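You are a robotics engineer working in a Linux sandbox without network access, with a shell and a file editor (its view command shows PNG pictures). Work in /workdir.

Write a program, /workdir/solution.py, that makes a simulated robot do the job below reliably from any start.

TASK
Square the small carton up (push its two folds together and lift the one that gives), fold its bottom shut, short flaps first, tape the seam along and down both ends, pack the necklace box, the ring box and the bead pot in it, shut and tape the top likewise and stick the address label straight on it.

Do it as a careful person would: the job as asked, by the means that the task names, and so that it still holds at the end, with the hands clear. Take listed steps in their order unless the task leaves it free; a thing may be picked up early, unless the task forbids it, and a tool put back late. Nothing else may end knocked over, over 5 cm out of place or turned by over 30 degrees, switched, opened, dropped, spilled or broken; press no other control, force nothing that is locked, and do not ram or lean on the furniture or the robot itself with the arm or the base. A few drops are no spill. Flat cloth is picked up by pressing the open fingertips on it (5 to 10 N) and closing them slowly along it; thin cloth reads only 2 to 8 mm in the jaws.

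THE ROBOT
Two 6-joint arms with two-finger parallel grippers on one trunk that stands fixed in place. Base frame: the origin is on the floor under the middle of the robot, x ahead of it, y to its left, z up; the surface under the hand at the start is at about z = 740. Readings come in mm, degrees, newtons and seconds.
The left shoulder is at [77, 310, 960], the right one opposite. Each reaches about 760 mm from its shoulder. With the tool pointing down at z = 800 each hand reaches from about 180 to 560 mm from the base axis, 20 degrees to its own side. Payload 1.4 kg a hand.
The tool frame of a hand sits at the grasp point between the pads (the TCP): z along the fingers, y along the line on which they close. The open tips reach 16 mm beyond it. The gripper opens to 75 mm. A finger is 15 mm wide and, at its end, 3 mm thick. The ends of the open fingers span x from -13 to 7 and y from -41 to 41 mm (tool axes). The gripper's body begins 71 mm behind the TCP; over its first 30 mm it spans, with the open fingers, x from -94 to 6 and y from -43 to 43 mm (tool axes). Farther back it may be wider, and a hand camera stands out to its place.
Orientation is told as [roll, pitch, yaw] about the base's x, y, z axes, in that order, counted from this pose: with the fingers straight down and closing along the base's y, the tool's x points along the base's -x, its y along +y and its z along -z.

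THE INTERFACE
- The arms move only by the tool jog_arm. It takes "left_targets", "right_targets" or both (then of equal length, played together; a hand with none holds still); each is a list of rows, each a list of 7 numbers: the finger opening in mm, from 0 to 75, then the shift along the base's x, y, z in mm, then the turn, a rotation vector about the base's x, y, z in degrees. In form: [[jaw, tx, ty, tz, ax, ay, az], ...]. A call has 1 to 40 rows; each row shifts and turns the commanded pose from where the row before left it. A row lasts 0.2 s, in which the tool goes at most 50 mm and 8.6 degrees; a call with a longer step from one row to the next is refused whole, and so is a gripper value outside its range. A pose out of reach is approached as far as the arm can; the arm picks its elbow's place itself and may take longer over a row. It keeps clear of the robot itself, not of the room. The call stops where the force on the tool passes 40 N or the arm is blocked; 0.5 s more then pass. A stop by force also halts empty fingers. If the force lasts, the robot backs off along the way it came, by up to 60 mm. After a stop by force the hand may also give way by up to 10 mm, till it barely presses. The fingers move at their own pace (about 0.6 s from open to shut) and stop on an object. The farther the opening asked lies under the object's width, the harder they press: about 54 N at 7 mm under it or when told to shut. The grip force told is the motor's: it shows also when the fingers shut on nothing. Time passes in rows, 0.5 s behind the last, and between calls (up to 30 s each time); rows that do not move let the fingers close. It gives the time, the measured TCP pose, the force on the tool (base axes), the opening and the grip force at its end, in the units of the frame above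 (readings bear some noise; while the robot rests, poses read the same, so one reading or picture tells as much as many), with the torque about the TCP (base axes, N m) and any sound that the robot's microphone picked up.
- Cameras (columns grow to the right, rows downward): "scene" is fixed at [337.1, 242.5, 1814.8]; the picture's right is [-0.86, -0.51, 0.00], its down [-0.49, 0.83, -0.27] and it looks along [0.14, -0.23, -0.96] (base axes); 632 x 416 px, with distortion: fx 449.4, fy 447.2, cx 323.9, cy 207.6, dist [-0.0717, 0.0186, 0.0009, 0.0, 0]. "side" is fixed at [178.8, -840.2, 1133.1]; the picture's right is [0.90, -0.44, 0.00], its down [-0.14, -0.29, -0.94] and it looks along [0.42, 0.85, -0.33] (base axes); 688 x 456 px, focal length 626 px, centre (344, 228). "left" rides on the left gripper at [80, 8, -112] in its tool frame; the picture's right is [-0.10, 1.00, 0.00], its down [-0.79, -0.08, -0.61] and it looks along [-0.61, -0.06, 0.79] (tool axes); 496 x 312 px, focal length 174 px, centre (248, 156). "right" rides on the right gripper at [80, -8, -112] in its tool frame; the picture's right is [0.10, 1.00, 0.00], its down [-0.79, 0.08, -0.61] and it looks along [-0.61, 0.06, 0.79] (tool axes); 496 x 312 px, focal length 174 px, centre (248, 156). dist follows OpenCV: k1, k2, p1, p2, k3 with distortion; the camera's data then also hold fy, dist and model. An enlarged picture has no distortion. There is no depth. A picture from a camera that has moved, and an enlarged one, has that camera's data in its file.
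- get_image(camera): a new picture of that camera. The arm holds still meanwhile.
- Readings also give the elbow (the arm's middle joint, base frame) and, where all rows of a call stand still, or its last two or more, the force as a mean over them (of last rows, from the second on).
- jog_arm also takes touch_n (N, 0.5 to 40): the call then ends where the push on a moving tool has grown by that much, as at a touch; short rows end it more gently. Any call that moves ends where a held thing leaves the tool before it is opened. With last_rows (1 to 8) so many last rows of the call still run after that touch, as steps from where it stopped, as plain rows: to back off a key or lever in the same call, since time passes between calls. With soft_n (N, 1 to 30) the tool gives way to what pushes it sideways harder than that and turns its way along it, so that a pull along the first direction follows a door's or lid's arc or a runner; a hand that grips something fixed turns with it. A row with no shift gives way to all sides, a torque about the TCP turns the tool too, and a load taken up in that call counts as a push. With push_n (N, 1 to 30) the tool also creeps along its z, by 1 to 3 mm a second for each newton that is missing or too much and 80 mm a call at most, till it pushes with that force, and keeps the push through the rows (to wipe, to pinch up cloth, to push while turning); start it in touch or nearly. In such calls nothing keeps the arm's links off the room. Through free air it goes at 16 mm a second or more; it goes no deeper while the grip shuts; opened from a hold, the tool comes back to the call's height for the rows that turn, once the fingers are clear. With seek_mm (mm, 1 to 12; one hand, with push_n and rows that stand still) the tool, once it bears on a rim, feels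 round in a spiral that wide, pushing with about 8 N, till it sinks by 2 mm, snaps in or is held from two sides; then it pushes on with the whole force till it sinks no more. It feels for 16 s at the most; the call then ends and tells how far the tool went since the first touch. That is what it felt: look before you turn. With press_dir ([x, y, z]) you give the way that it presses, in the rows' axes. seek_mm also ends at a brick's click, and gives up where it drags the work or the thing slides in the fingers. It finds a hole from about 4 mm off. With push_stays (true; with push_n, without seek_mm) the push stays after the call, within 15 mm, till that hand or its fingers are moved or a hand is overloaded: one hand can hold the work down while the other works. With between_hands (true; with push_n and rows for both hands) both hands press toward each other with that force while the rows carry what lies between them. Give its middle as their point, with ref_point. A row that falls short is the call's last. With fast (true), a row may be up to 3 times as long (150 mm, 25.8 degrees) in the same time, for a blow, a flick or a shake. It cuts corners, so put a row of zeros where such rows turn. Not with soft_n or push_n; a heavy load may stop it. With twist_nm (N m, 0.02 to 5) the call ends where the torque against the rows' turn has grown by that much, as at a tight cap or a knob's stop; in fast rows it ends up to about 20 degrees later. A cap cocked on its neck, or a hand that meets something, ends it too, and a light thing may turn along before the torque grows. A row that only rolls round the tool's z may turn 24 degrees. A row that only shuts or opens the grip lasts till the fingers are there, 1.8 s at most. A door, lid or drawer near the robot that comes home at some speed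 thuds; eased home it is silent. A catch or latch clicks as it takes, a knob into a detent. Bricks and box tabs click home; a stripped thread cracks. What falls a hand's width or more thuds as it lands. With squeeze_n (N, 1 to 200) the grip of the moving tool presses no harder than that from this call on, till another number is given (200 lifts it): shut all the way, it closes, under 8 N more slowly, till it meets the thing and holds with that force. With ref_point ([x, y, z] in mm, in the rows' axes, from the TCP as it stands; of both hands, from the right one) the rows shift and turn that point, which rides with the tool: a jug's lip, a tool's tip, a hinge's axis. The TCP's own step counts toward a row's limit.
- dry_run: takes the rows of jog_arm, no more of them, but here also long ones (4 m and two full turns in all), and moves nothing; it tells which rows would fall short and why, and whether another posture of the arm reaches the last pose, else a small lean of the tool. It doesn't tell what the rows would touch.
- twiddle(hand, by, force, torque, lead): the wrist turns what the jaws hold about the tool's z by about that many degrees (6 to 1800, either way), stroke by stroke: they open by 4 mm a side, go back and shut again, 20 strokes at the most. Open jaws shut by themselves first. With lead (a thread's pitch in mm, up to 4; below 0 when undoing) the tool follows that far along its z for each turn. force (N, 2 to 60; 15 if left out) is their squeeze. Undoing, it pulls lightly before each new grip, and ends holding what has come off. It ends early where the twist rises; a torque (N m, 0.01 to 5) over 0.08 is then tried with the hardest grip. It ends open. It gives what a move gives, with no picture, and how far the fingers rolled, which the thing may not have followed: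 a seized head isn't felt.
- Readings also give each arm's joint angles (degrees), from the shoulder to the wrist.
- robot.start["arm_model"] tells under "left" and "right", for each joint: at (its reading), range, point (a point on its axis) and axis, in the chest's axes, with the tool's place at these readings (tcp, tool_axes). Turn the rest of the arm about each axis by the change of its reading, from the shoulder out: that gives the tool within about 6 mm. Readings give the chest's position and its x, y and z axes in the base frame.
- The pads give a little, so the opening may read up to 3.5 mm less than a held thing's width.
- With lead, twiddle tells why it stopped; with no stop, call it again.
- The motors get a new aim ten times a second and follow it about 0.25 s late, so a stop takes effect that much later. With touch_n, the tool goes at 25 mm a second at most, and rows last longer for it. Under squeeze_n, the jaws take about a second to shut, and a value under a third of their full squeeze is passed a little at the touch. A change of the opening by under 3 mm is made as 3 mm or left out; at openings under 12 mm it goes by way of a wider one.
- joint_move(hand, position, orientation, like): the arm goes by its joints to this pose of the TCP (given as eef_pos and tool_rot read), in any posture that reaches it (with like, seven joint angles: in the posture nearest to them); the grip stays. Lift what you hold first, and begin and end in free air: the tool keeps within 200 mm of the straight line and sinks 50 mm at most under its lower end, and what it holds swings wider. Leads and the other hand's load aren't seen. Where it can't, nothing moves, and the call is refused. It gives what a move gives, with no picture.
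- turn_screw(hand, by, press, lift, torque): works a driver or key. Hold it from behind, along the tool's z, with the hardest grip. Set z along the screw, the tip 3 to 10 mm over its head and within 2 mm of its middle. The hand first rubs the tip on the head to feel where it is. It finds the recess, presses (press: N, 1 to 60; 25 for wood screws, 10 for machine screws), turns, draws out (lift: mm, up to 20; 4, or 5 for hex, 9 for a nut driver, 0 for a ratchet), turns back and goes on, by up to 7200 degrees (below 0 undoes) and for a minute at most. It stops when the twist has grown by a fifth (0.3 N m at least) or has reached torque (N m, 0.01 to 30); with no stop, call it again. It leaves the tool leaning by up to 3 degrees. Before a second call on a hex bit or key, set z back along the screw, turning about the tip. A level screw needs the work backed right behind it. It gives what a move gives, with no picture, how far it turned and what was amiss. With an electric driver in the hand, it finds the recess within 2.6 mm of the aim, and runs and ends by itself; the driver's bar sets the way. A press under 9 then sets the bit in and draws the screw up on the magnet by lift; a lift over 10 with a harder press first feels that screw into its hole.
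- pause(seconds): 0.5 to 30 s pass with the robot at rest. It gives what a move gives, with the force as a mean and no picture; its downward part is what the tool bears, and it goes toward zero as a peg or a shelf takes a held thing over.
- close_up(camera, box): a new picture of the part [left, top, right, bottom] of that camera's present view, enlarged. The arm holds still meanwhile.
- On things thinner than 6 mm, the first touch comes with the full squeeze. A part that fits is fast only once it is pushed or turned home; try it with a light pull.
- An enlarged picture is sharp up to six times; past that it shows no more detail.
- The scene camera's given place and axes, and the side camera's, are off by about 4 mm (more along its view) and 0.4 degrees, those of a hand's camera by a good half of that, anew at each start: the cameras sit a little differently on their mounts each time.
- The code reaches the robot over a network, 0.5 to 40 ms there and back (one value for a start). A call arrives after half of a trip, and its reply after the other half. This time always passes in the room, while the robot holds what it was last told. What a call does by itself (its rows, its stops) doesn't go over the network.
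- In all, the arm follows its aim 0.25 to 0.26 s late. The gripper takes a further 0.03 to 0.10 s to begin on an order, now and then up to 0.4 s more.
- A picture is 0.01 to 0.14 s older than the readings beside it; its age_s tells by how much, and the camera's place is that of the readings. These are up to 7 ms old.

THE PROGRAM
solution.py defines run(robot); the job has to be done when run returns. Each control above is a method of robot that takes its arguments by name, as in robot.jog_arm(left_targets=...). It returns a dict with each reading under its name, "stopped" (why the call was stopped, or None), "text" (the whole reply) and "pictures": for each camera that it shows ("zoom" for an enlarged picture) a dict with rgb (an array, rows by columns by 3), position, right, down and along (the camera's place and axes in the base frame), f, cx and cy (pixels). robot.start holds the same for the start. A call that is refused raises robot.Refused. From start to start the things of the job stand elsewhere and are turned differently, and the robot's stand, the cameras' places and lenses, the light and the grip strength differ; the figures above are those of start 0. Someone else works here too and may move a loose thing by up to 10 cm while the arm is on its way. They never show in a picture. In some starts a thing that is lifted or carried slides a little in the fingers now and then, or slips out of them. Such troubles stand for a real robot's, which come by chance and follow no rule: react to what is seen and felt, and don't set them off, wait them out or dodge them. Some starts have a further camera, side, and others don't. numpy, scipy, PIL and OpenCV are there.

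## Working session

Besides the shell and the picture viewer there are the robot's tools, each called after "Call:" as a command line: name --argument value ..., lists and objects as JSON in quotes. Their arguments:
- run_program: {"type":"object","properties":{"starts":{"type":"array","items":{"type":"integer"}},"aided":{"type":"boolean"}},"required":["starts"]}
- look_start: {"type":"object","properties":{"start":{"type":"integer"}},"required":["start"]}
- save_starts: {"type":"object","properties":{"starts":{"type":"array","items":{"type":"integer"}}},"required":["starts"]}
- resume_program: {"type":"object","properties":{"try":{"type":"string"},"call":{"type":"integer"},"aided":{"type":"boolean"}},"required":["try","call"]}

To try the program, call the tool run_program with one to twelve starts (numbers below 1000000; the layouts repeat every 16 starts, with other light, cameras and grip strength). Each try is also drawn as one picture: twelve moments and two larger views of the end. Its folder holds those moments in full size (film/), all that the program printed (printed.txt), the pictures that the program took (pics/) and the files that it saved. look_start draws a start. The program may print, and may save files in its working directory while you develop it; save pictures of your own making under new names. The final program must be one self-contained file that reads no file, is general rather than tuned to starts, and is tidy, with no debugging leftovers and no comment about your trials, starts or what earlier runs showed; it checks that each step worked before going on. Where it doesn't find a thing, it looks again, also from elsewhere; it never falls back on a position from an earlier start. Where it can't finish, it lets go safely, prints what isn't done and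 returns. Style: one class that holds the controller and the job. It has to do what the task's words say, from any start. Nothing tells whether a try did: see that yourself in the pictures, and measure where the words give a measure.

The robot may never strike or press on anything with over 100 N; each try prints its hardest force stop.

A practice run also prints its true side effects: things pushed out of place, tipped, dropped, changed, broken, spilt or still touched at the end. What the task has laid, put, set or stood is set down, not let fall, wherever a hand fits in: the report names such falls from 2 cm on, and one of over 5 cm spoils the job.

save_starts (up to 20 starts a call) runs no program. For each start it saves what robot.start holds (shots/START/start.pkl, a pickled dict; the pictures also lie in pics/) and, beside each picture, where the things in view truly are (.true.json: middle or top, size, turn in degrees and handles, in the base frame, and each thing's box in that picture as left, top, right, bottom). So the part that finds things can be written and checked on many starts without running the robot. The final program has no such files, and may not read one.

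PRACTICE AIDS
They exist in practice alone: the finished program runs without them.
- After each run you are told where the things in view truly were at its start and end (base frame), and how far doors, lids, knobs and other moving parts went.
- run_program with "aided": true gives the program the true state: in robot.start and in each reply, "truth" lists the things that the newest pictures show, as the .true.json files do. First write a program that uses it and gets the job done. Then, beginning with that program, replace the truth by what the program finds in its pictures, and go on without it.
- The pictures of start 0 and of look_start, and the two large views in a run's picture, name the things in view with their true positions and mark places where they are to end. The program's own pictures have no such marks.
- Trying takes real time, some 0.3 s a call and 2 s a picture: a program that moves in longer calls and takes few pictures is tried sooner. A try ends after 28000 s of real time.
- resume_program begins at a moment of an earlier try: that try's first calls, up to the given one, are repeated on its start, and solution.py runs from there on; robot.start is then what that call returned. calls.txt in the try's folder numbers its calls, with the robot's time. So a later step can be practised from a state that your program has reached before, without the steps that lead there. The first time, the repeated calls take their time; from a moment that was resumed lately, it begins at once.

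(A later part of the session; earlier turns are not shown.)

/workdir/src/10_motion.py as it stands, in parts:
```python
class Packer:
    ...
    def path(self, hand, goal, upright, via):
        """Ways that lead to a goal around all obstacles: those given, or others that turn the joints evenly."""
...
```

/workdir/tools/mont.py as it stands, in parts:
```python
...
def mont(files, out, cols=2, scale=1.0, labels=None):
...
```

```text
truly, at the start (base frame, mm): small carton middle [483.0, -184.0, 742.0], turned -76.0 degrees; necklace box middle [617.0, 108.0, 753.0], turned 135.0 degrees; small carton inside top [440.0, -195.0, 813.0], turned -76.0 degrees; ring box middle [410.0, -26.0, 758.0], turned -113.0 degrees; bead pot middle [414.0, 57.0, 767.0], turned -9.0 degrees; address label middle [680.0, -91.0, 815.0], turned -58.0 degrees; small carton left bottom flap middle [396.0, -175.0, 748.0], turned to 0.0 degrees (shut 90.0, open 0.0); small carton front bottom flap middle [399.0, -205.0, 742.0], turned to 0.0 degrees (shut 90.0, open 0.0); small carton back bottom flap middle [434.0, -341.0, 751.0], turned to 0.0 degrees (shut 90.0, open 0.0); small carton right bottom flap middle [445.0, -369.0, 744.0], turned to -0.0 degrees (shut 90.0, open 0.0); small carton left wall middle [476.0, -155.0, 748.0], turned to 2.0 degrees (shut 90.0, open 0.0); small carton back wall middle [517.0, -319.0, 751.0], turned to 178.0 degrees (shut 90.0, open 0.0); small carton right wall middle [525.0, -349.0, 744.0], turned to 2.0 degrees (shut 90.0, open 0.0); small carton left top flap middle [556.0, -134.0, 748.0], turned to 0.0 degrees (shut 90.0, open 0.0); small carton front top flap middle [567.0, -163.0, 742.0], turned to 0.0 degrees (shut 90.0, open 0.0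); small carton back top flap middle [601.0, -298.0, 751.0], turned to 0.0 degrees (shut 90.0, open 0.0)
truly, at the end (base frame, mm): small carton middle [494.0, -149.0, 792.0], turned -54.0 degrees; necklace box middle [461.0, -164.0, 760.0], turned -49.0 degrees; small carton inside top [436.0, -191.0, 748.0], turned -54.0 degrees; ring box middle [444.0, -235.0, 765.0], turned -145.0 degrees; bead pot middle [407.0, -194.0, 773.0], turned 150.0 degrees; address label middle [466.0, -170.0, 845.0], turned -144.0 degrees; small carton back wall middle [378.0, -235.0, 792.0], turned to 90.9 degrees (shut 90.0, open 0.0); small carton back top flap middle [407.0, -214.0, 843.0], turned to 90.2 degrees (shut 90.0, open 0.0); small carton right top flap middle [474.0, -246.0, 839.0], turned to 90.0 degrees (shut 90.0, open 0.0); red tape gun middle [546.0, -616.0, 769.0], turned 5.0 degrees; small carton right wall middle [496.0, -275.0, 792.0], turned to 89.1 degrees (shut 90.0, open 0.0); small carton back bottom flap middle [407.0, -214.0, 742.0], turned to 90.0 degrees (shut 90.0, open 0.0)
truly, parts that move: small carton left bottom flap turns from 90 (shut) to 0 (open) degrees: 0 at the start, 0 to 137.7 on the way, 89.7 at the end; small carton front bottom flap turns from 90 (shut) to 0 (open) degrees: 0 at the start, -0.9 to 90.3 on the way, 90 at the end; small carton back bottom flap turns from 90 (shut) to 0 (open) degrees: 0 at the start, -19.2 to 90.3 on the way, 90 at the end; small carton right bottom flap turns from 90 (shut) to 0 (open) degrees: -0 at the start, -0 to 134.7 on the way, 89.7 at the end; small carton left wall turns from 90 (shut) to 0 (open) degrees: 2 at the start, 2 to 135 on the way, 89.1 at the end; small carton back wall turns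 from 90 (shut) to 0 (open) degrees: 178 at the start, 45 to 178 on the way, 90.9 at the end; small carton right wall turns from 90 (shut) to 0 (open) degrees: 2 at the start, 2 to 135 on the way, 89.1 at the end; small carton left top flap turns from 90 (shut) to 0 (open) degrees: 0 at the start, -1.6 to 132.6 on the way, 90 at the end
The carton is packed, taped and labelled.

start 194: the program ran to its end; ended at 1273 s after 646 calls; force stops 0; side effects: none; picture: runs/181_start194/film.png
truly, at the start (base frame, mm): small carton middle [438.0, -122.0, 742.0], turned -90.0 degrees; necklace box middle [497.0, 101.0, 753.0], turned 110.0 degrees; small carton inside top [394.0, -122.0, 813.0], turned -90.0 degrees; ring box middle [560.0, 265.0, 758.0], turned 19.0 degrees; bead pot middle [370.0, 194.0, 767.0], turned -110.0 degrees; address label middle [660.0, 131.0, 815.0], turned -120.0 degrees; small carton left bottom flap middle [356.0, -91.0, 748.0], turned to 0.0 degrees (shut 90.0, open 0.0); small carton front bottom flap middle [352.0, -122.0, 742.0], turned to 0.0 degrees (shut 90.0, open 0.0); small carton back bottom flap middle [351.0, -261.0, 751.0], turned to 0.0 degrees (shut 90.0, open 0.0); small carton left wall middle [439.0, -92.0, 748.0], turned to 2.0 degrees (shut 90.0, open 0.0); small carton back wall middle [437.0, -262.0, 751.0], turned to 178.0 degrees (shut 90.0, open 0.0); small carton left top flap middle [521.0, -93.0, 748.0], turned to 0.0 degrees (shut 90.0, open 0.0); small carton front top flap middle [525.0, -123.0, 742.0], turned to 0.0 degrees (shut 90.0, open 0.0); small carton back top flap middle [524.0, -263.0, 751.0], turned to 0.0 degrees (shut 90.0, open 0.0); label feeder middle [693.0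, 111.0, 777.0], turned -120.0 degrees
truly, at the end (base frame, mm): small carton middle [485.0, -50.0, 792.0], turned -38.0 degrees; necklace box middle [457.0, -74.0, 760.0], turned -35.0 degrees; small carton inside top [441.0, -106.0, 748.0], turned -38.0 degrees; ring box middle [457.0, -147.0, 765.0], turned 51.0 degrees; bead pot middle [412.0, -119.0, 773.0], turned 68.0 degrees; address label middle [461.0, -77.0, 845.0], turned -128.0 degrees; red tape gun middle [543.0, -514.0, 769.0], turned 5.0 degrees
truly, parts that move: small carton left bottom flap turns from 90 (shut) to 0 (open) degrees: 0 at the start, 0 to 137 on the way, 89.7 at the end; small carton front bottom flap turns from 90 (shut) to 0 (open) degrees: 0 at the start, -0.9 to 90.3 on the way, 90 at the end; small carton back bottom flap turns from 90 (shut) to 0 (open) degrees: 0 at the start, -21.7 to 90.3 on the way, 90 at the end; small carton left wall turns from 90 (shut) to 0 (open) degrees: 2 at the start, 2 to 135 on the way, 89.1 at the end; small carton back wall turns from 90 (shut) to 0 (open) degrees: 178 at the start, 45 to 178 on the way, 90.9 at the end; small carton left top flap turns from 90 (shut) to 0 (open) degrees: 0 at the start, -1.8 to 133.4 on the way, 90 at the end; small carton front top flap turns from 90 (shut) to 0 (open) degrees: 0 at the start, -19.8 to 90.3 on the way, 90.3 at the end; small carton back top flap turns from 90 (shut) to 0 (open) degrees: 0 at the start, -0.2 to 90.3 on the way, 90.2 at the end
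The carton is packed, taped and labelled.

start 195: the program ran to its end; ended at 1330 s after 672 calls; force stops 0; side effects: none; picture: runs/181_start195/film.png
truly, at the start (base frame, mm): small carton middle [449.0, -176.0, 742.0], turned 13.0 degrees; necklace box middle [453.0, 86.0, 753.0], turned -86.0 degrees; small carton inside top [459.0, -220.0, 813.0], turned 13.0 degrees; ring box middle [375.0, 43.0, 758.0], turned -52.0 degrees; bead pot middle [376.0, 126.0, 767.0], turned 144.0 degrees; address label middle [629.0, 96.0, 815.0], turned -112.0 degrees; small carton left wall middle [420.0, -183.0, 748.0], turned to 2.0 degrees (shut 90.0, open 0.0); small carton left bottom flap middle [438.0, -263.0, 748.0], turned to 0.0 degrees (shut 90.0, open 0.0); small carton left top flap middle [401.0, -103.0, 748.0], turned to 0.0 degrees (shut 90.0, open 0.0); small carton front bottom flap middle [468.0, -260.0, 742.0], turned to 0.0 degrees (shut 90.0, open 0.0); small carton front top flap middle [429.0, -92.0, 742.0], turned to 0.0 degrees (shut 90.0, open 0.0); small carton back wall middle [585.0, -145.0, 751.0], turned to 178.0 degrees (shut 90.0, open 0.0); small carton back bottom flap middle [605.0, -229.0, 751.0], turned to 0.0 degrees (shut 90.0, open 0.0); small carton back top flap middle [566.0, -61.0, 751.0], turned to 0.0 degrees (shut 90.0, open 0.0); small carton right bottom flap middle [633.0, -218.0, 744.0], turned to -0.0 degrees (shut 90.0, open 0.0); small carton right top flap middle [596.0, -58.0, 744.0], turned to -0.0 degrees (shut 90.0, open 0.0)
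truly, at the end (base frame, mm): small carton middle [477.0, -48.0, 792.0], turned -36.0 degrees; necklace box middle [453.0, -76.0, 760.0], turned 145.0 degrees; small carton inside top [435.0, -106.0, 748.0], turned -36.0 degrees; ring box middle [452.0, -145.0, 765.0], turned 143.0 degrees; bead pot middle [410.0, -118.0, 773.0], turned -56.0 degrees; address label middle [460.0, -79.0, 845.0], turned -128.0 degrees; red tape gun middle [481.0, -509.0, 769.0], turned 5.0 degrees
truly, parts that move: small carton left wall turns from 90 (shut) to 0 (open) degrees: 2 at the start, 2 to 135 on the way, 89.4 at the end; small carton left bottom flap turns from 90 (shut) to 0 (open) degrees: 0 at the start, 0 to 136.8 on the way, 89.7 at the end; small carton left top flap turns from 90 (shut) to 0 (open) degrees: 0 at the start, -1.5 to 133.1 on the way, 89.9 at the end; small carton front bottom flap turns from 90 (shut) to 0 (open) degrees: 0 at the start, -0.8 to 90.3 on the way, 90 at the end; small carton front top flap turns from 90 (shut) to 0 (open) degrees: 0 at the start, -22.3 to 90.3 on the way, 90.3 at the end; small carton back wall turns from 90 (shut) to 0 (open) degrees: 178 at the start, 45 to 178 on the way, 90.6 at the end; small carton back bottom flap turns from 90 (shut) to 0 (open) degrees: 0 at the start, -22.1 to 90.3 on the way, 90 at the end; small carton back top flap turns from 90 (shut) to 0 (open) degrees: 0 at the start, -0.2 to 90.3 on the way, 90.2 at the end
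The carton is packed, taped and labelled.

start 196: the program ran to its end; ended at 1318 s after 664 calls; force stops 0; side effects: none; picture: runs/181_start196/film.png
truly, at the start (base frame, mm): small carton middle [475.0, -249.0, 742.0], turned 0.0 degrees; necklace box middle [431.0, 43.0, 753.0], turned 179.0 degrees; small carton inside top [475.0, -293.0, 813.0], turned 0.0 degrees; ring box middle [463.0, -61.0, 758.0], turned 178.0 degrees; bead pot middle [521.0, 140.0, 767.0], turned 166.0 degrees; address label middle [617.0, 81.0, 815.0], turned -78.0 degrees; small carton left bottom flap middle [444.0, -331.0, 748.0], turned to 0.0 degrees (shut 90.0, open 0.0); small carton left wall middle [445.0, -249.0, 748.0], turned to 2.0 degrees (shut 90.0, open 0.0); small carton front bottom flap middle [475.0, -335.0, 742.0], turned to 0.0 degrees (shut 90.0, open 0.0); small carton left top flap middle [445.0, -166.0, 748.0], turned to 0.0 degrees (shut 90.0, open 0.0); small carton front top flap middle [475.0, -162.0, 742.0], turned to 0.0 degrees (shut 90.0, open 0.0); red tape gun middle [499.0, -513.0, 769.0], turned 5.0 degrees; small carton back bottom flap middle [614.0, -335.0, 751.0], turned to 0.0 degrees (shut 90.0, open 0.0); small carton back wall middle [615.0, -249.0, 751.0], turned to 178.0 degrees (shut 90.0, open 0.0); small carton right bottom flap middle [645.0, -331.0, 744.0], turned to -0.0 degrees (shut 90.0, open 0.0); small carton back top flap middle [615.0, -163.0, 751.0], turned to 0.0 degrees (shut 90.0, open 0.0)
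truly, at the end (base frame, mm): small carton middle [484.0, -51.0, 792.0], turned -37.0 degrees; necklace box middle [457.0, -76.0, 760.0], turned 145.0 degrees; small carton inside top [441.0, -108.0, 748.0], turned -37.0 degrees; ring box middle [460.0, -148.0, 765.0], turned 143.0 degrees; bead pot middle [414.0, -120.0, 773.0], turned 177.0 degrees; address label middle [460.0, -81.0, 845.0], turned -128.0 degrees; red tape gun middle [495.0, -513.0, 769.0], turned 5.0 degrees
truly, parts that move: small carton left bottom flap turns from 90 (shut) to 0 (open) degrees: 0 at the start, 0 to 135.4 on the way, 89.7 at the end; small carton left wall turns from 90 (shut) to 0 (open) degrees: 2 at the start, 2 to 135 on the way, 89.2 at the end; small carton front bottom flap turns from 90 (shut) to 0 (open) degrees: 0 at the start, -0.3 to 90.3 on the way, 90 at the end; small carton left top flap turns from 90 (shut) to 0 (open) degrees: 0 at the start, -1.5 to 132.9 on the way, 90 at the end; small carton front top flap turns from 90 (shut) to 0 (open) degrees: 0 at the start, -16 to 90.3 on the way, 90.3 at the end; small carton back bottom flap turns from 90 (shut) to 0 (open) degrees: 0 at the start, -22.9 to 90.3 on the way, 90 at the end; small carton back wall turns from 90 (shut) to 0 (open) degrees: 178 at the start, 45 to 178 on the way, 90.8 at the end; small carton right bottom flap turns from 90 (shut) to 0 (open) degrees: -0 at the start, -0.1 to 129.8 on the way, 89.7 at the end
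The carton is packed, taped and labelled.

start 197: the program ran to its end; ended at 1344 s after 691 calls; force stops 0; side effects: none; picture: runs/181_start197/film.png
truly, at the start (base frame, mm): small carton middle [419.0, -54.0, 742.0], turned -90.0 degrees; necklace box middle [346.0, 379.0, 753.0], turned -2.0 degrees; small carton inside top [374.0, -54.0, 813.0], turned -90.0 degrees; ring box middle [310.0, 113.0, 758.0], turned -62.0 degrees; bead pot middle [350.0, 215.0, 767.0], turned -30.0 degrees; address label middle [458.0, 208.0, 815.0], turned -103.0 degrees; small carton left bottom flap middle [336.0, -24.0, 748.0], turned to 0.0 degrees (shut 90.0, open 0.0); small carton front bottom flap middle [333.0, -54.0, 742.0], turned to 0.0 degrees (shut 90.0, open 0.0); small carton back bottom flap middle [333.0, -194.0, 751.0], turned to 0.0 degrees (shut 90.0, open 0.0); small carton left wall middle [419.0, -24.0, 748.0], turned to 2.0 degrees (shut 90.0, open 0.0); small carton right bottom flap middle [337.0, -224.0, 744.0], turned to -0.0 degrees (shut 90.0, open 0.0); small carton back wall middle [419.0, -194.0, 751.0], turned to 178.0 degrees (shut 90.0, open 0.0); small carton right wall middle [419.0, -224.0, 744.0], turned to 2.0 degrees (shut 90.0, open 0.0); small carton left top flap middle [501.0, -24.0, 748.0], turned to 0.0 degrees (shut 90.0, open 0.0); small carton front top flap middle [505.0, -54.0, 742.0], turned to 0.0 degrees (shut 90.0, open 0.0); small carton back top flap middle [506.0, -194.0, 751.0], turned to 0.0 degrees (shut 90.0, open 0.0)
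truly, at the end (base frame, mm): small carton middle [478.0, -52.0, 792.0], turned -36.0 degrees; necklace box middle [449.0, -79.0, 760.0], turned -32.0 degrees; small carton inside top [435.0, -110.0, 748.0], turned -36.0 degrees; ring box middle [454.0, -151.0, 765.0], turned 146.0 degrees; bead pot middle [409.0, -127.0, 773.0], turned 139.0 degrees; address label middle [455.0, -78.0, 845.0], turned -127.0 degrees; red tape gun middle [441.0, -415.0, 769.0], turned 6.0 degrees
truly, parts that move: small carton left bottom flap turns from 90 (shut) to 0 (open) degrees: 0 at the start, 0 to 136.7 on the way, 89.7 at the end; small carton front bottom flap turns from 90 (shut) to 0 (open) degrees: 0 at the start, -0.7 to 90.3 on the way, 90 at the end; small carton back bottom flap turns from 90 (shut) to 0 (open) degrees: 0 at the start, -22.8 to 90.3 on the way, 90 at the end; small carton left wall turns from 90 (shut) to 0 (open) degrees: 2 at the start, 2 to 135 on the way, 89.4 at the end; small carton right bottom flap turns from 90 (shut) to 0 (open) degrees: -0 at the start, -0 to 130.9 on the way, 89.7 at the end; small carton back wall turns from 90 (shut) to 0 (open) degrees: 178 at the start, 45 to 178 on the way, 90.6 at the end; small carton right wall turns from 90 (shut) to 0 (open) degrees: 2 at the start, 2 to 135 on the way, 89.4 at the end; small carton left top flap turns from 90 (shut) to 0 (open) degrees: 0 at the start, -1.7 to 132.7 on the way, 90 at the end
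trouble: an arm was stopped (stopped in row 7 (right hand): the held thing left the tool; the commanded pose is now the measured one)
trouble: an arm was stopped (stopped in row 4 (right hand): the held thing left the tool; the commanded pose is now the measured one)
trouble: an arm was stopped (stopped in row 5 (right hand): the held thing left the tool; the commanded pose is now the measured one)
The carton is packed, taped and labelled.
```

```bash
cd /workdir; cmp solution.py final_181.py && echo same; ls -d runs/181_*; ls runs/181_start186 runs/181_start186/film; wc -l solution.py; cat tools/mont.py
```

```text
same
runs/181_start186
runs/181_start187
runs/181_start188
runs/181_start189
runs/181_start190
runs/181_start191
runs/181_start192
runs/181_start193
runs/181_start194
runs/181_start195
runs/181_start196
runs/181_start197
runs/181_start186:
calls.txt
film
film.png
pics
printed.txt
solution.py

runs/181_start186/film:
00_0s.png
01_43s.png
02_99s.png
03_143s.png
04_207s.png
05_337s.png
06_476s.png
07_741s.png
08_867s.png
09_1018s.png
10_1257s.png
11_1426s.png
2240 solution.py
import sys, cv2, numpy as np
def mont(files, out, cols=2, scale=1.0, labels=None):
    ims=[cv2.imread(f) if isinstance(f,str) else f for f in files]
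    ims=[cv2.resize(i,None,fx=scale,fy=scale,interpolation=cv2.INTER_CUBIC if scale>1 else cv2.INTER_AREA) for i in ims]
    h=max(i.shape[0] for i in ims); w=max(i.shape[1] for i in ims)
    rows=(len(ims)+cols-1)//cols
    M=np.zeros((rows*h,cols*w,3),np.uint8)
    for k,i in enumerate(ims):
        r,c=divmod(k,cols); M[r*h:r*h+i.shape[0],c*w:c*w+i.shape[1]]=i
        lab=labels[k] if labels else ('/'.join(files[k].split('/')[-3:]) if isinstance(files[k],str) else str(k))
        cv2.putText(M,lab,(c*w+3,r*h+12),0,0.4,(0,255,255),1)
    cv2.imwrite(out,M)
if __name__=='__main__':
    mont(sys.argv[4:],sys.argv[1],int(sys.argv[2]),float(sys.argv[3]))
```

```bash
cd /workdir; for s in 186 187 188 189 190 191 192 193 194 195 196 197; do echo "== $s"; cat runs/181_start$s/printed.txt | head -40; ls runs/181_start$s/film | tail -1; done
```

```text
== 186
trouble: the flap is jammed or has slipped out
trouble: the carton has been moved
trouble: the carton has been moved
The carton is packed, taped and labelled.
11_1426s.png
== 187
The carton is packed, taped and labelled.
11_1364s.png
== 188
trouble: an arm was stopped (stopped in row 28 (right hand): the held thing left the tool; the commanded pose is now the measured one)
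trouble: an arm was stopped (stopped in row 7 (right hand): the held thing left the tool; the commanded pose is now the measured one)
trouble: an arm was stopped (stopped in row 4 (left hand): the held thing left the tool; the commanded pose is now the measured one)
The carton is packed, taped and labelled.
11_1413s.png
== 189
The carton is packed, taped and labelled.
11_1365s.png
== 190
trouble: an arm was stopped (stopped in row 13 (right hand): the force on the tool passed its limit at 40 N (the readings are from after the stop); the commanded pose is now the measured one)
trouble: the flap isn't felt under the finger
trouble: an arm was stopped (stopped in row 32 (right hand): the held thing left the tool; the commanded pose is now the measured one)
The carton is packed, taped and labelled.
11_1509s.png
== 191
The carton is packed, taped and labelled.
11_1251s.png
== 192
trouble: an arm was stopped (stopped in row 7 (left hand): the held thing left the tool; the commanded pose is now the measured one)
The carton is packed, taped and labelled.
11_1396s.png
== 193
The carton is packed, taped and labelled.
11_1343s.png
== 194
The carton is packed, taped and labelled.
11_1273s.png
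== 195
The carton is packed, taped and labelled.
11_1330s.png
== 196
The carton is packed, taped and labelled.
11_1318s.png
== 197
trouble: an arm was stopped (stopped in row 7 (right hand): the held thing left the tool; the commanded pose is now the measured one)
trouble: an arm was stopped (stopped in row 4 (right hand): the held thing left the tool; the commanded pose is now the measured one)
trouble: an arm was stopped (stopped in row 5 (right hand): the held thing left the tool; the commanded pose is now the measured one)
The carton is packed, taped and labelled.
11_1344s.png
```

View /workdir/runs/181_start197/film.png

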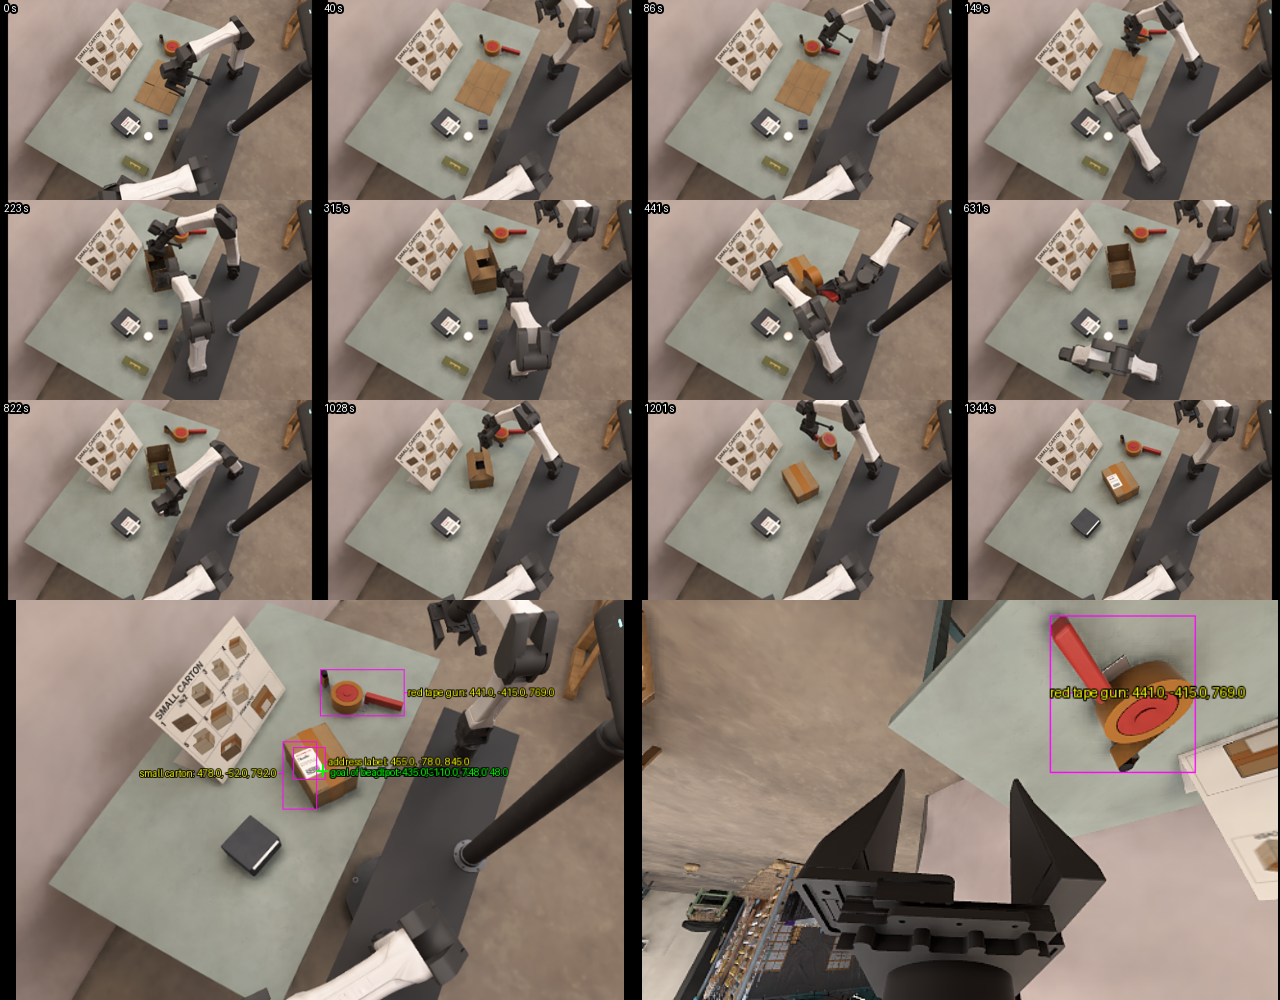

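```bash
cd /workdir; python3 - <<'E'
import cv2,glob,sys,numpy as np
sys.path.insert(0,'tools')
from mont import mont
ims=[];lab=[]
for s in range(186,198):
    f=cv2.imread(f'runs/181_start{s}/film.png')
    im=f[600:1000,0:640]
    ims.append(im);lab.append(str(s))
    print(s,cv2.imread(sorted(glob.glob(f'runs/181_start{s}/film/*.png'))[-1]).shape)
mont([sorted(glob.glob(f'runs/181_start{s}/film/*.png'))[-1] for s in range(186,198)],'view/end181.png',3,1.0,lab)
E
head -c 1500 runs/181_start190/calls.txt; echo; grep -n -i "stop\|left the" runs/181_start{188,190,192,197}/calls.txt | cut -c1-260 | head -40; ls runs/181_start190/pics | grep png | wc -l
```

```text
186 (400, 640, 3)
187 (400, 640, 3)
188 (400, 640, 3)
189 (400, 640, 3)
190 (400, 640, 3)
191 (400, 640, 3)
192 (400, 640, 3)
193 (400, 640, 3)
194 (400, 640, 3)
195 (400, 640, 3)
196 (400, 640, 3)
197 (400, 640, 3)
1 2.6 s jog_arm
2 3.3 s joint_move
3 5.7 s jog_arm
4 6.4 s joint_move
5 6.4 s close_up
6 7.4 s close_up
7 14.1 s jog_arm
8 14.1 s get_image
9 16.1 s jog_arm
10 16.1 s get_image
11 18.4 s jog_arm
12 18.4 s get_image
13 23.0 s jog_arm
14 23.0 s get_image
15 27.1 s jog_arm
16 27.1 s get_image
17 30.1 s jog_arm
18 30.1 s get_image
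19 32.7 s jog_arm
20 32.7 s get_image
21 39.0 s jog_arm
22 39.0 s close_up
23 49.1 s jog_arm
24 49.1 s get_image
25 51.5 s jog_arm
26 51.5 s get_image
27 55.4 s jog_arm
28 55.4 s get_image
29 59.6 s jog_arm
30 59.6 s get_image
31 62.2 s jog_arm
32 62.2 s get_image
33 67.9 s jog_arm
34 67.9 s get_image
35 73.4 s jog_arm
36 73.4 s get_image
37 76.6 s jog_arm
38 76.6 s close_up
39 78.6 s get_image
40 78.6 s get_image
41 78.7 s close_up
42 78.8 s close_up
43 82.0 s jog_arm
44 82.1 s get_image
45 83.0 s jog_arm
46 83.0 s get_image
47 84.3 s jog_arm
48 85.2 s jog_arm
49 86.1 s jog_arm
50 86.1 s get_image
51 87.5 s jog_arm
52 91.6 s jog_arm
53 92.9 s jog_arm
54 95.2 s jog_arm
55 96.1 s jog_arm
56 96.1 s get_image
57 97.5 s jog_arm
58 99.3 s jog_arm
59 100.6 s jog_arm
60 102.1 s jog_arm
61 105.9 s jog_arm
62 105.9 s close_up
63 106.0 s close_up
64 113.2 s jog_arm
65 113.2 s get_image
66 114.8 s jog_arm
67 114.8 s get_image
68 116.4 s jog_arm
69 116.4 s get_image
70 117.6 s jog_arm
71 118.5 s jog_arm
72 119.5 s jog_arm
73 119.5 s get_image
74 120.8 s jog_arm
75 124.0 s jog_arm
76 124.9 s jog_arm
77 127.1 s jog_arm
78 128.0 s jog_arm
79 128.9 s jog_arm
80 130.0 s
233
```

View /workdir/view/end181.png

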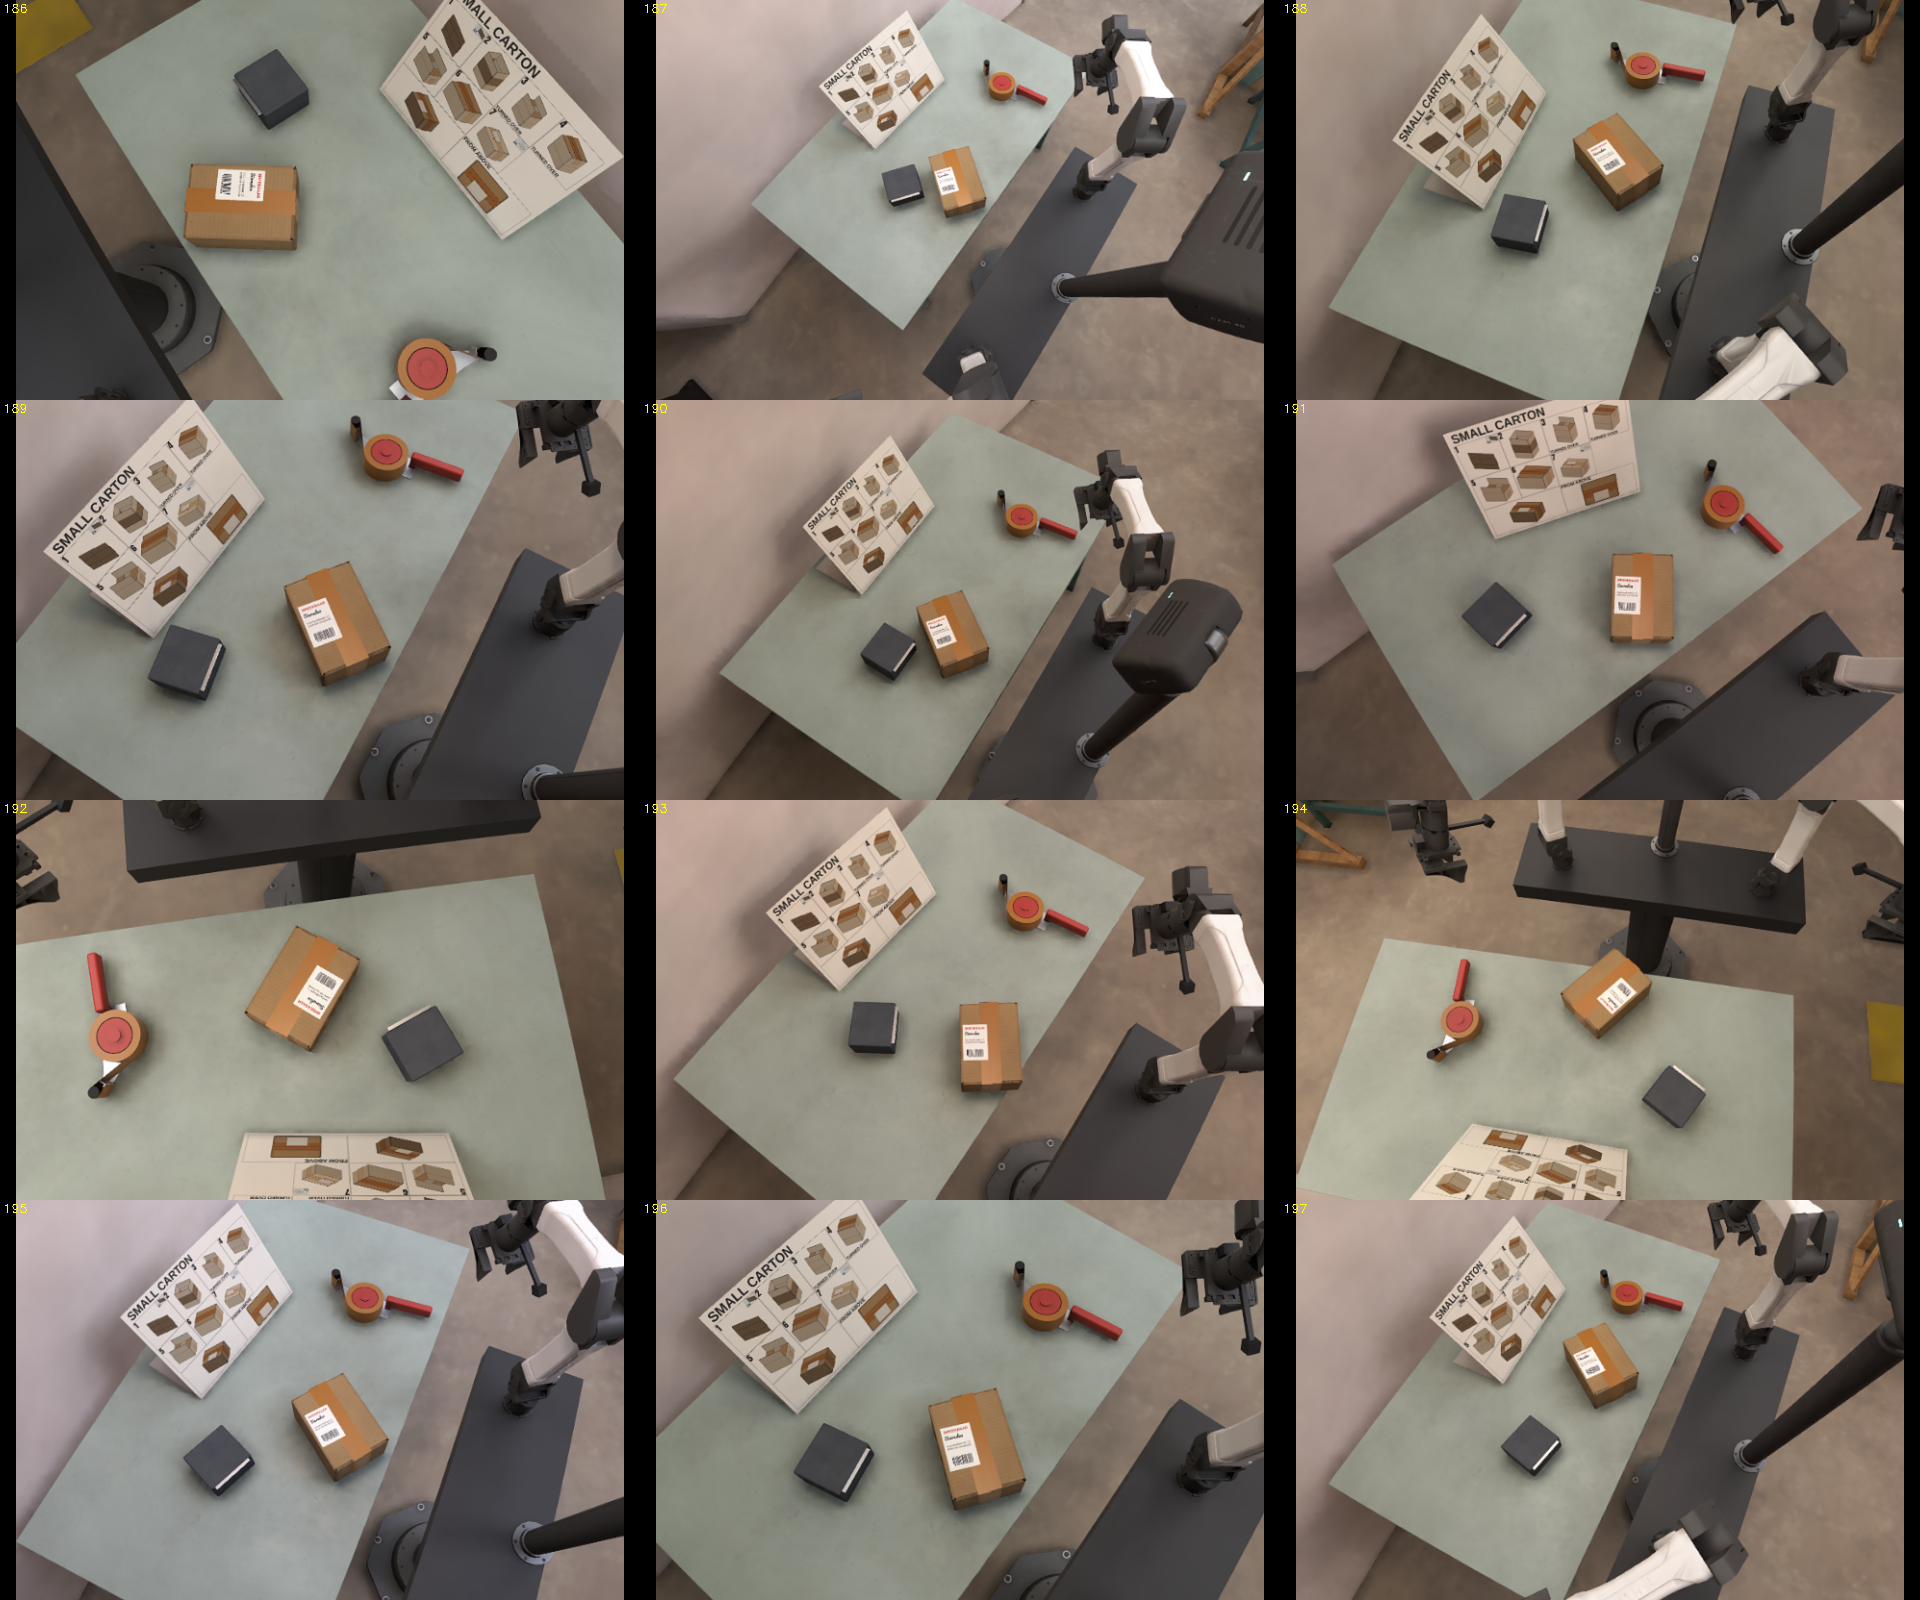

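```bash
cd /workdir; for s in 188 190 192 197 189; do echo == $s; ls runs/181_start$s/pics | grep png | tr '\n' ' ' | sed 's/.png//g' | cut -c1-3200; echo; done; grep -n "trouble" solution.py | head -20; grep -n -i "trial\|start [0-9]\|earlier run\|debug\|open(\|pickle\|imwrite\|truth" solution.py
```

```text
== 188
000_left 000_right 000_scene 000_side 006_zoom 007_zoom 010_left 012_left 014_left 017_left 020_left 022_left 025_left 027_zoom 030_right 032_right 035_right 038_right 040_right 043_right 045_right 048_zoom 049_left 050_right 051_zoom 053_zoom 056_right 060_right 067_right 075_zoom 076_zoom 077_zoom 081_zoom 090_zoom 091_zoom 095_zoom 110_zoom 111_zoom 114_zoom 123_zoom 124_zoom 128_zoom 136_zoom 137_zoom 140_zoom 148_zoom 149_zoom 152_zoom 169_zoom 170_zoom 174_zoom 185_zoom 186_zoom 189_zoom 197_zoom 198_zoom 202_right 207_right 222_zoom 223_zoom 224_zoom 225_zoom 226_zoom 229_right 234_right 240_right 247_zoom 248_zoom 249_zoom 252_right 257_right 272_zoom 273_zoom 274_zoom 275_zoom 276_zoom 279_right 281_right 286_right 292_right 298_zoom 299_zoom 300_zoom 304_right 308_right 315_right 318_zoom 321_right 323_right 325_right 327_right 329_right 331_right 333_right 335_right 337_right 339_right 341_right 346_right 348_right 350_right 352_right 354_right 356_right 358_right 360_right 362_right 364_right 366_right 368_right 370_right 372_right 374_right 377_right 383_right 389_zoom 390_zoom 393_left 396_right 398_zoom 399_zoom 403_zoom 410_zoom 411_zoom 414_zoom 422_zoom 423_zoom 425_zoom 434_zoom 435_zoom 437_right 441_right 447_zoom 454_right 457_zoom 458_zoom 460_left 464_left 477_right 480_right 486_zoom 493_right 495_zoom 496_zoom 498_left 504_left 515_zoom 516_zoom 519_right 521_zoom 522_zoom 523_zoom 526_left 530_left 543_right 548_right 553_zoom 561_right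 563_zoom 564_zoom 567_zoom 573_zoom 574_zoom 577_zoom 584_zoom 585_zoom 588_zoom 604_zoom 605_zoom 608_zoom 618_zoom 619_zoom 622_zoom 630_zoom 631_zoom 634_right 636_right 640_right 646_right 649_zoom 652_right 654_right 656_right 658_right 660_right 662_right 664_right 666_right 668_right 670_right 672_right 674_right 676_right 681_right 683_right 685_right 687_right 689_right 691_right 693_right 695_right 697_right 699_right 701_right 703_right 705_right 707_right 709_right 711_right 717_right 723_zoom 724_zoom 727_left 730_right 732_zoom 733_zoom 734_zoom 741_zoom 770_zoom 771_zoom 772_zoom 773_zoom 775_right 777_right 781_right 787_right 793_zoom 794_zoom 795_zoom 

== 190
000_left 000_right 000_scene 000_side 006_zoom 007_zoom 010_left 012_left 014_left 017_left 019_left 022_left 024_left 027_zoom 030_right 032_right 035_right 037_right 040_right 043_right 046_right 048_zoom 049_left 051_right 052_zoom 053_zoom 055_right 057_right 062_right 069_right 077_zoom 078_zoom 081_left 083_left 085_left 090_left 103_left 107_left 120_zoom 124_zoom 133_zoom 134_zoom 138_zoom 158_zoom 159_zoom 160_zoom 162_right 166_zoom 176_zoom 177_zoom 180_zoom 189_zoom 190_zoom 192_zoom 201_zoom 202_zoom 205_zoom 224_zoom 225_zoom 228_zoom 236_zoom 237_zoom 241_zoom 248_zoom 249_zoom 252_zoom 259_zoom 260_zoom 264_zoom 280_zoom 281_zoom 284_zoom 295_zoom 296_zoom 299_zoom 307_zoom 308_zoom 311_right 316_right 323_right 326_zoom 329_right 331_right 333_right 335_right 337_right 339_right 341_right 343_right 345_right 347_right 349_right 351_right 353_right 358_right 360_right 362_right 364_right 366_right 368_right 370_right 372_right 374_right 376_right 378_right 380_right 382_right 384_right 386_right 388_right 390_right 397_right 403_zoom 404_zoom 406_left 410_right 412_zoom 413_zoom 416_zoom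 424_zoom 425_zoom 428_zoom 435_zoom 436_zoom 439_zoom 447_zoom 448_zoom 450_left 454_left 468_right 473_right 478_zoom 485_right 487_zoom 488_zoom 490_right 495_right 500_zoom 507_right 509_zoom 510_zoom 513_left 517_left 530_right 532_right 536_right 542_zoom 549_right 551_zoom 552_zoom 555_zoom 561_zoom 562_zoom 566_zoom 572_zoom 573_zoom 576_zoom 592_zoom 593_zoom 596_zoom 606_zoom 607_zoom 610_zoom 618_zoom 619_zoom 622_right 627_right 641_zoom 642_zoom 643_zoom 644_zoom 645_zoom 652_zoom 653_zoom 654_zoom 656_right 661_right 667_right 673_zoom 674_zoom 675_zoom 678_right 682_right 689_right 692_zoom 695_right 697_right 699_right 701_right 703_right 705_right 707_right 709_right 711_right 713_right 715_right 717_right 721_right 723_right 725_right 727_right 729_right 731_right 733_right 735_right 737_right 739_right 741_right 743_right 745_right 747_right 749_right 751_right 753_right 760_right 766_zoom 767_zoom 769_left 772_right 774_zoom 775_zoom 776_zoom 784_zoom 814_zoom 815_zoom 816_zoom 817_zoom 819_right 823_right 829_right 836_zoom 837_zoom 838_zoom 

== 192
000_left 000_right 000_scene 000_side 006_zoom 007_zoom 010_left 012_left 015_left 018_left 020_left 022_left 025_left 028_zoom 031_right 033_right 036_right 038_right 041_right 043_right 046_right 048_zoom 049_left 051_right 052_zoom 055_zoom 057_right 062_right 069_right 077_zoom 078_zoom 080_left 083_left 087_left 101_left 105_left 118_zoom 122_zoom 131_zoom 132_zoom 136_zoom 144_zoom 145_zoom 149_zoom 163_zoom 164_zoom 167_zoom 176_zoom 177_zoom 180_zoom 187_zoom 188_zoom 192_zoom 200_zoom 201_zoom 204_zoom 211_zoom 212_zoom 216_zoom 232_zoom 233_zoom 236_zoom 247_zoom 248_zoom 252_zoom 259_zoom 260_zoom 264_right 268_right 274_right 277_zoom 281_right 283_right 285_right 287_right 289_right 291_right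 293_right 295_right 297_right 299_right 301_right 305_right 308_right 310_right 312_right 314_right 316_right 318_right 320_right 322_right 324_right 326_right 328_right 330_right 332_right 334_right 336_right 343_right 349_zoom 350_zoom 352_left 356_right 358_zoom 359_zoom 362_zoom 370_zoom 371_zoom 374_zoom 382_zoom 383_zoom 385_zoom 394_zoom 395_zoom 397_left 400_left 412_right 417_right 422_zoom 429_right 431_zoom 432_zoom 434_right 440_right 445_zoom 452_right 454_zoom 455_zoom 458_left 460_left 464_left 475_zoom 476_zoom 479_right 481_zoom 482_zoom 483_zoom 486_left 488_left 492_left 505_right 509_right 515_zoom 522_right 524_zoom 525_zoom 528_zoom 534_zoom 535_zoom 539_zoom 545_zoom 546_zoom 549_zoom 565_zoom 566_zoom 569_zoom 579_zoom 580_zoom 583_zoom 591_zoom 592_zoom 595_right 597_right 601_right 607_right 610_zoom 613_right 615_right 617_right 619_right 621_right 623_right 626_right 628_right 630_right 632_right 634_right 636_right 640_right 642_right 644_right 646_right 648_right 650_right 652_right 654_right 656_right 658_right 660_right 662_right 664_right 666_right 668_right 670_right 677_right 683_zoom 684_zoom 686_left 689_right 691_zoom 692_zoom 693_zoom 700_zoom 730_zoom 731_zoom 732_zoom 733_zoom 735_right 739_right 745_right 751_zoom 752_zoom 753_zoom 

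== 197
000_left 000_right 000_scene 000_side 006_zoom 007_zoom 010_left 012_left 015_left 017_left 020_left 022_left 025_left 028_zoom 031_right 033_right 036_right 039_right 041_right 044_right 046_right 049_zoom 050_left 051_right 052_zoom 054_zoom 057_right 061_right 068_right 076_zoom 077_zoom 078_zoom 082_zoom 091_zoom 092_zoom 096_zoom 111_zoom 112_zoom 115_zoom 124_zoom 125_zoom 129_zoom 137_zoom 138_zoom 141_zoom 149_zoom 150_zoom 153_zoom 170_zoom 171_zoom 175_zoom 186_zoom 187_zoom 190_zoom 198_zoom 199_zoom 203_right 207_right 214_right 217_zoom 220_right 222_right 224_right 226_right 228_right 230_right 232_right 234_right 237_right 239_right 241_right 245_right 247_right 249_right 251_right 253_right 256_right 258_right 260_right 262_right 264_right 266_right 268_right 270_right 272_right 274_right 276_right 283_right 289_zoom 290_zoom 293_left 296_right 298_zoom 299_zoom 303_zoom 310_zoom 311_zoom 315_zoom 322_zoom 323_zoom 327_zoom 335_zoom 336_zoom 338_left 340_left 345_left 359_right 364_right 376_zoom 377_zoom 379_right 381_zoom 382_zoom 383_zoom 385_right 391_right 396_zoom 403_right 405_zoom 406_zoom 408_right 413_right 419_zoom 426_right 428_zoom 429_zoom 433_left 437_left 449_right 453_right 465_zoom 466_zoom 468_right 470_zoom 471_zoom 472_zoom 474_right 478_right 485_zoom 492_right 494_zoom 495_zoom 499_zoom 506_zoom 507_zoom 510_zoom 516_zoom 517_zoom 520_zoom 536_zoom 537_zoom 540_zoom 550_zoom 551_zoom 555_zoom 562_zoom 563_zoom 566_right 570_right 585_zoom 586_zoom 587_zoom 588_zoom 589_zoom 592_right 596_right 602_right 605_zoom 608_right 610_right 612_right 614_right 616_right 619_right 621_right 623_right 625_right 627_right 629_right 633_right 635_right 637_right 639_right 641_right 643_right 645_right 647_right 649_right 651_right 653_right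 655_right 657_right 659_right 661_right 663_right 670_right 676_zoom 677_zoom 679_left 682_right 684_zoom 685_zoom 686_zoom 695_zoom 725_zoom 726_zoom 727_zoom 728_zoom 730_right 734_right 741_right 747_zoom 748_zoom 749_zoom 

== 189
000_left 000_right 000_scene 000_side 006_zoom 007_zoom 010_left 012_left 015_left 017_left 020_left 022_left 025_left 028_zoom 031_right 033_right 036_right 038_right 041_right 043_right 046_right 048_zoom 049_left 051_right 052_zoom 053_zoom 055_right 060_right 067_right 075_zoom 076_zoom 079_left 083_left 096_left 101_left 115_right 120_right 122_right 124_right 126_right 131_right 143_zoom 147_zoom 156_zoom 157_zoom 160_zoom 169_zoom 170_zoom 174_zoom 188_zoom 189_zoom 191_zoom 200_zoom 201_zoom 205_zoom 212_zoom 213_zoom 216_zoom 224_zoom 225_zoom 229_zoom 236_zoom 237_zoom 240_zoom 256_zoom 257_zoom 261_zoom 271_zoom 272_zoom 276_zoom 283_zoom 284_zoom 288_right 293_right 299_right 302_zoom 306_right 308_right 310_right 312_right 314_right 316_right 318_right 320_right 322_right 324_right 326_right 328_right 332_right 335_right 337_right 339_right 341_right 343_right 345_right 347_right 349_right 351_right 353_right 355_right 357_right 359_right 361_right 363_right 370_right 376_zoom 377_zoom 379_left 383_right 385_zoom 386_zoom 389_zoom 397_zoom 398_zoom 401_zoom 409_zoom 410_zoom 412_zoom 421_zoom 422_zoom 424_left 428_left 439_right 443_right 449_zoom 456_right 458_zoom 459_zoom 461_left 464_left 478_right 482_right 487_zoom 494_right 497_zoom 498_zoom 500_left 502_left 507_left 519_right 524_right 529_zoom 536_right 538_zoom 539_zoom 542_zoom 549_zoom 550_zoom 553_zoom 559_zoom 560_zoom 563_zoom 579_zoom 580_zoom 583_zoom 594_zoom 595_zoom 598_zoom 605_zoom 606_zoom 609_right 611_right 614_right 621_right 624_zoom 627_right 629_right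 631_right 633_right 635_right 637_right 639_right 641_right 643_right 645_right 647_right 649_right 653_right 655_right 657_right 659_right 661_right 663_right 665_right 667_right 669_right 671_right 673_right 675_right 677_right 679_right 681_right 684_right 690_right 696_zoom 697_zoom 699_left 702_right 704_zoom 705_zoom 706_zoom 716_zoom 745_zoom 746_zoom 747_zoom 748_zoom 750_right 755_right 761_right 767_zoom 768_zoom 769_zoom 

2204:        except Exception as trouble:
2205:            print(f"trouble: {trouble}")
1333:    def reopen(self):
```

```bash
cd /workdir; sed -n '/def job/,$p' solution.py | head -150; grep -n "^class \|^def " solution.py
```

```text
49:class Trouble(Exception):
55:def vec(*values):
59:def norm(v):
63:def unit(v):
67:def sin(degrees):
71:def cos(degrees):
75:def heading(v):
79:def level(degrees):
84:def nearest(angle, to, period=360):
88:def turn(axis, degrees=1.0):
93:def turn_vector(R):
97:def axes(z, x):
104:def grid(xs, ys, zs):
108:def grown(points, by):
112:def corners(block, grow=0.0):
116:def around(points, yaw):
123:def outside(points, block):
131:def joints_for(hand, p, R):
147:def chain(hand, q):
163:def leeway(hand, q):
170:def spine(hand, q):
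177:def hand_parts(jaw):
186:def wrist_motor(hand, p, R):
194:def touch(point, R, jaw=0.0, push=NONE, at=TIP):
200:def grasp_axes(side, tilt=0.0, lean=0.0):
206:def carried(way, pose, goal):
212:def between(a, b, share):
220:def project(view, points):
225:def on_level(view, pixel, z=TABLE):
231:def nudged(view, change):
236:def sample(view, image, points):
242:def silhouette(view, parts, window=None, fine=1, shades=None):
257:def search(sight, shape, guess, yaws, region, shades=None):
278:def fit(sights, shape, guess, spread, blurs=(7, 4, 2, 1, 1), moved=lambda view, x: view, shades=None):
326:def placed(parts, x, y, yaw):
330:def disc(x, y, radius, heights):
334:def rigid(*parts):
338:def tipping(axis, *parts):
348:def size_of(name, pose):
352:def period_of(name, pose):
356:def panel(x0, z0, x1, z1, half):
360:def carton(pose):
376:def carton_edges(view, pose):
390:def drum(x, z, radius, ys):
405:def gun_frame(pose, up=0.0):
411:def gun(pose):
416:def ramp(values, low, high):
420:def patch_size(mask):
426:def paler(view, low, high):
433:def table_colour(view):
437:def card_colour(view):
441:def label_colour(view):
447:def gun_colour(view):
453:def pot_colour(view):
510:class Packer:
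2239:def run(robot):
```

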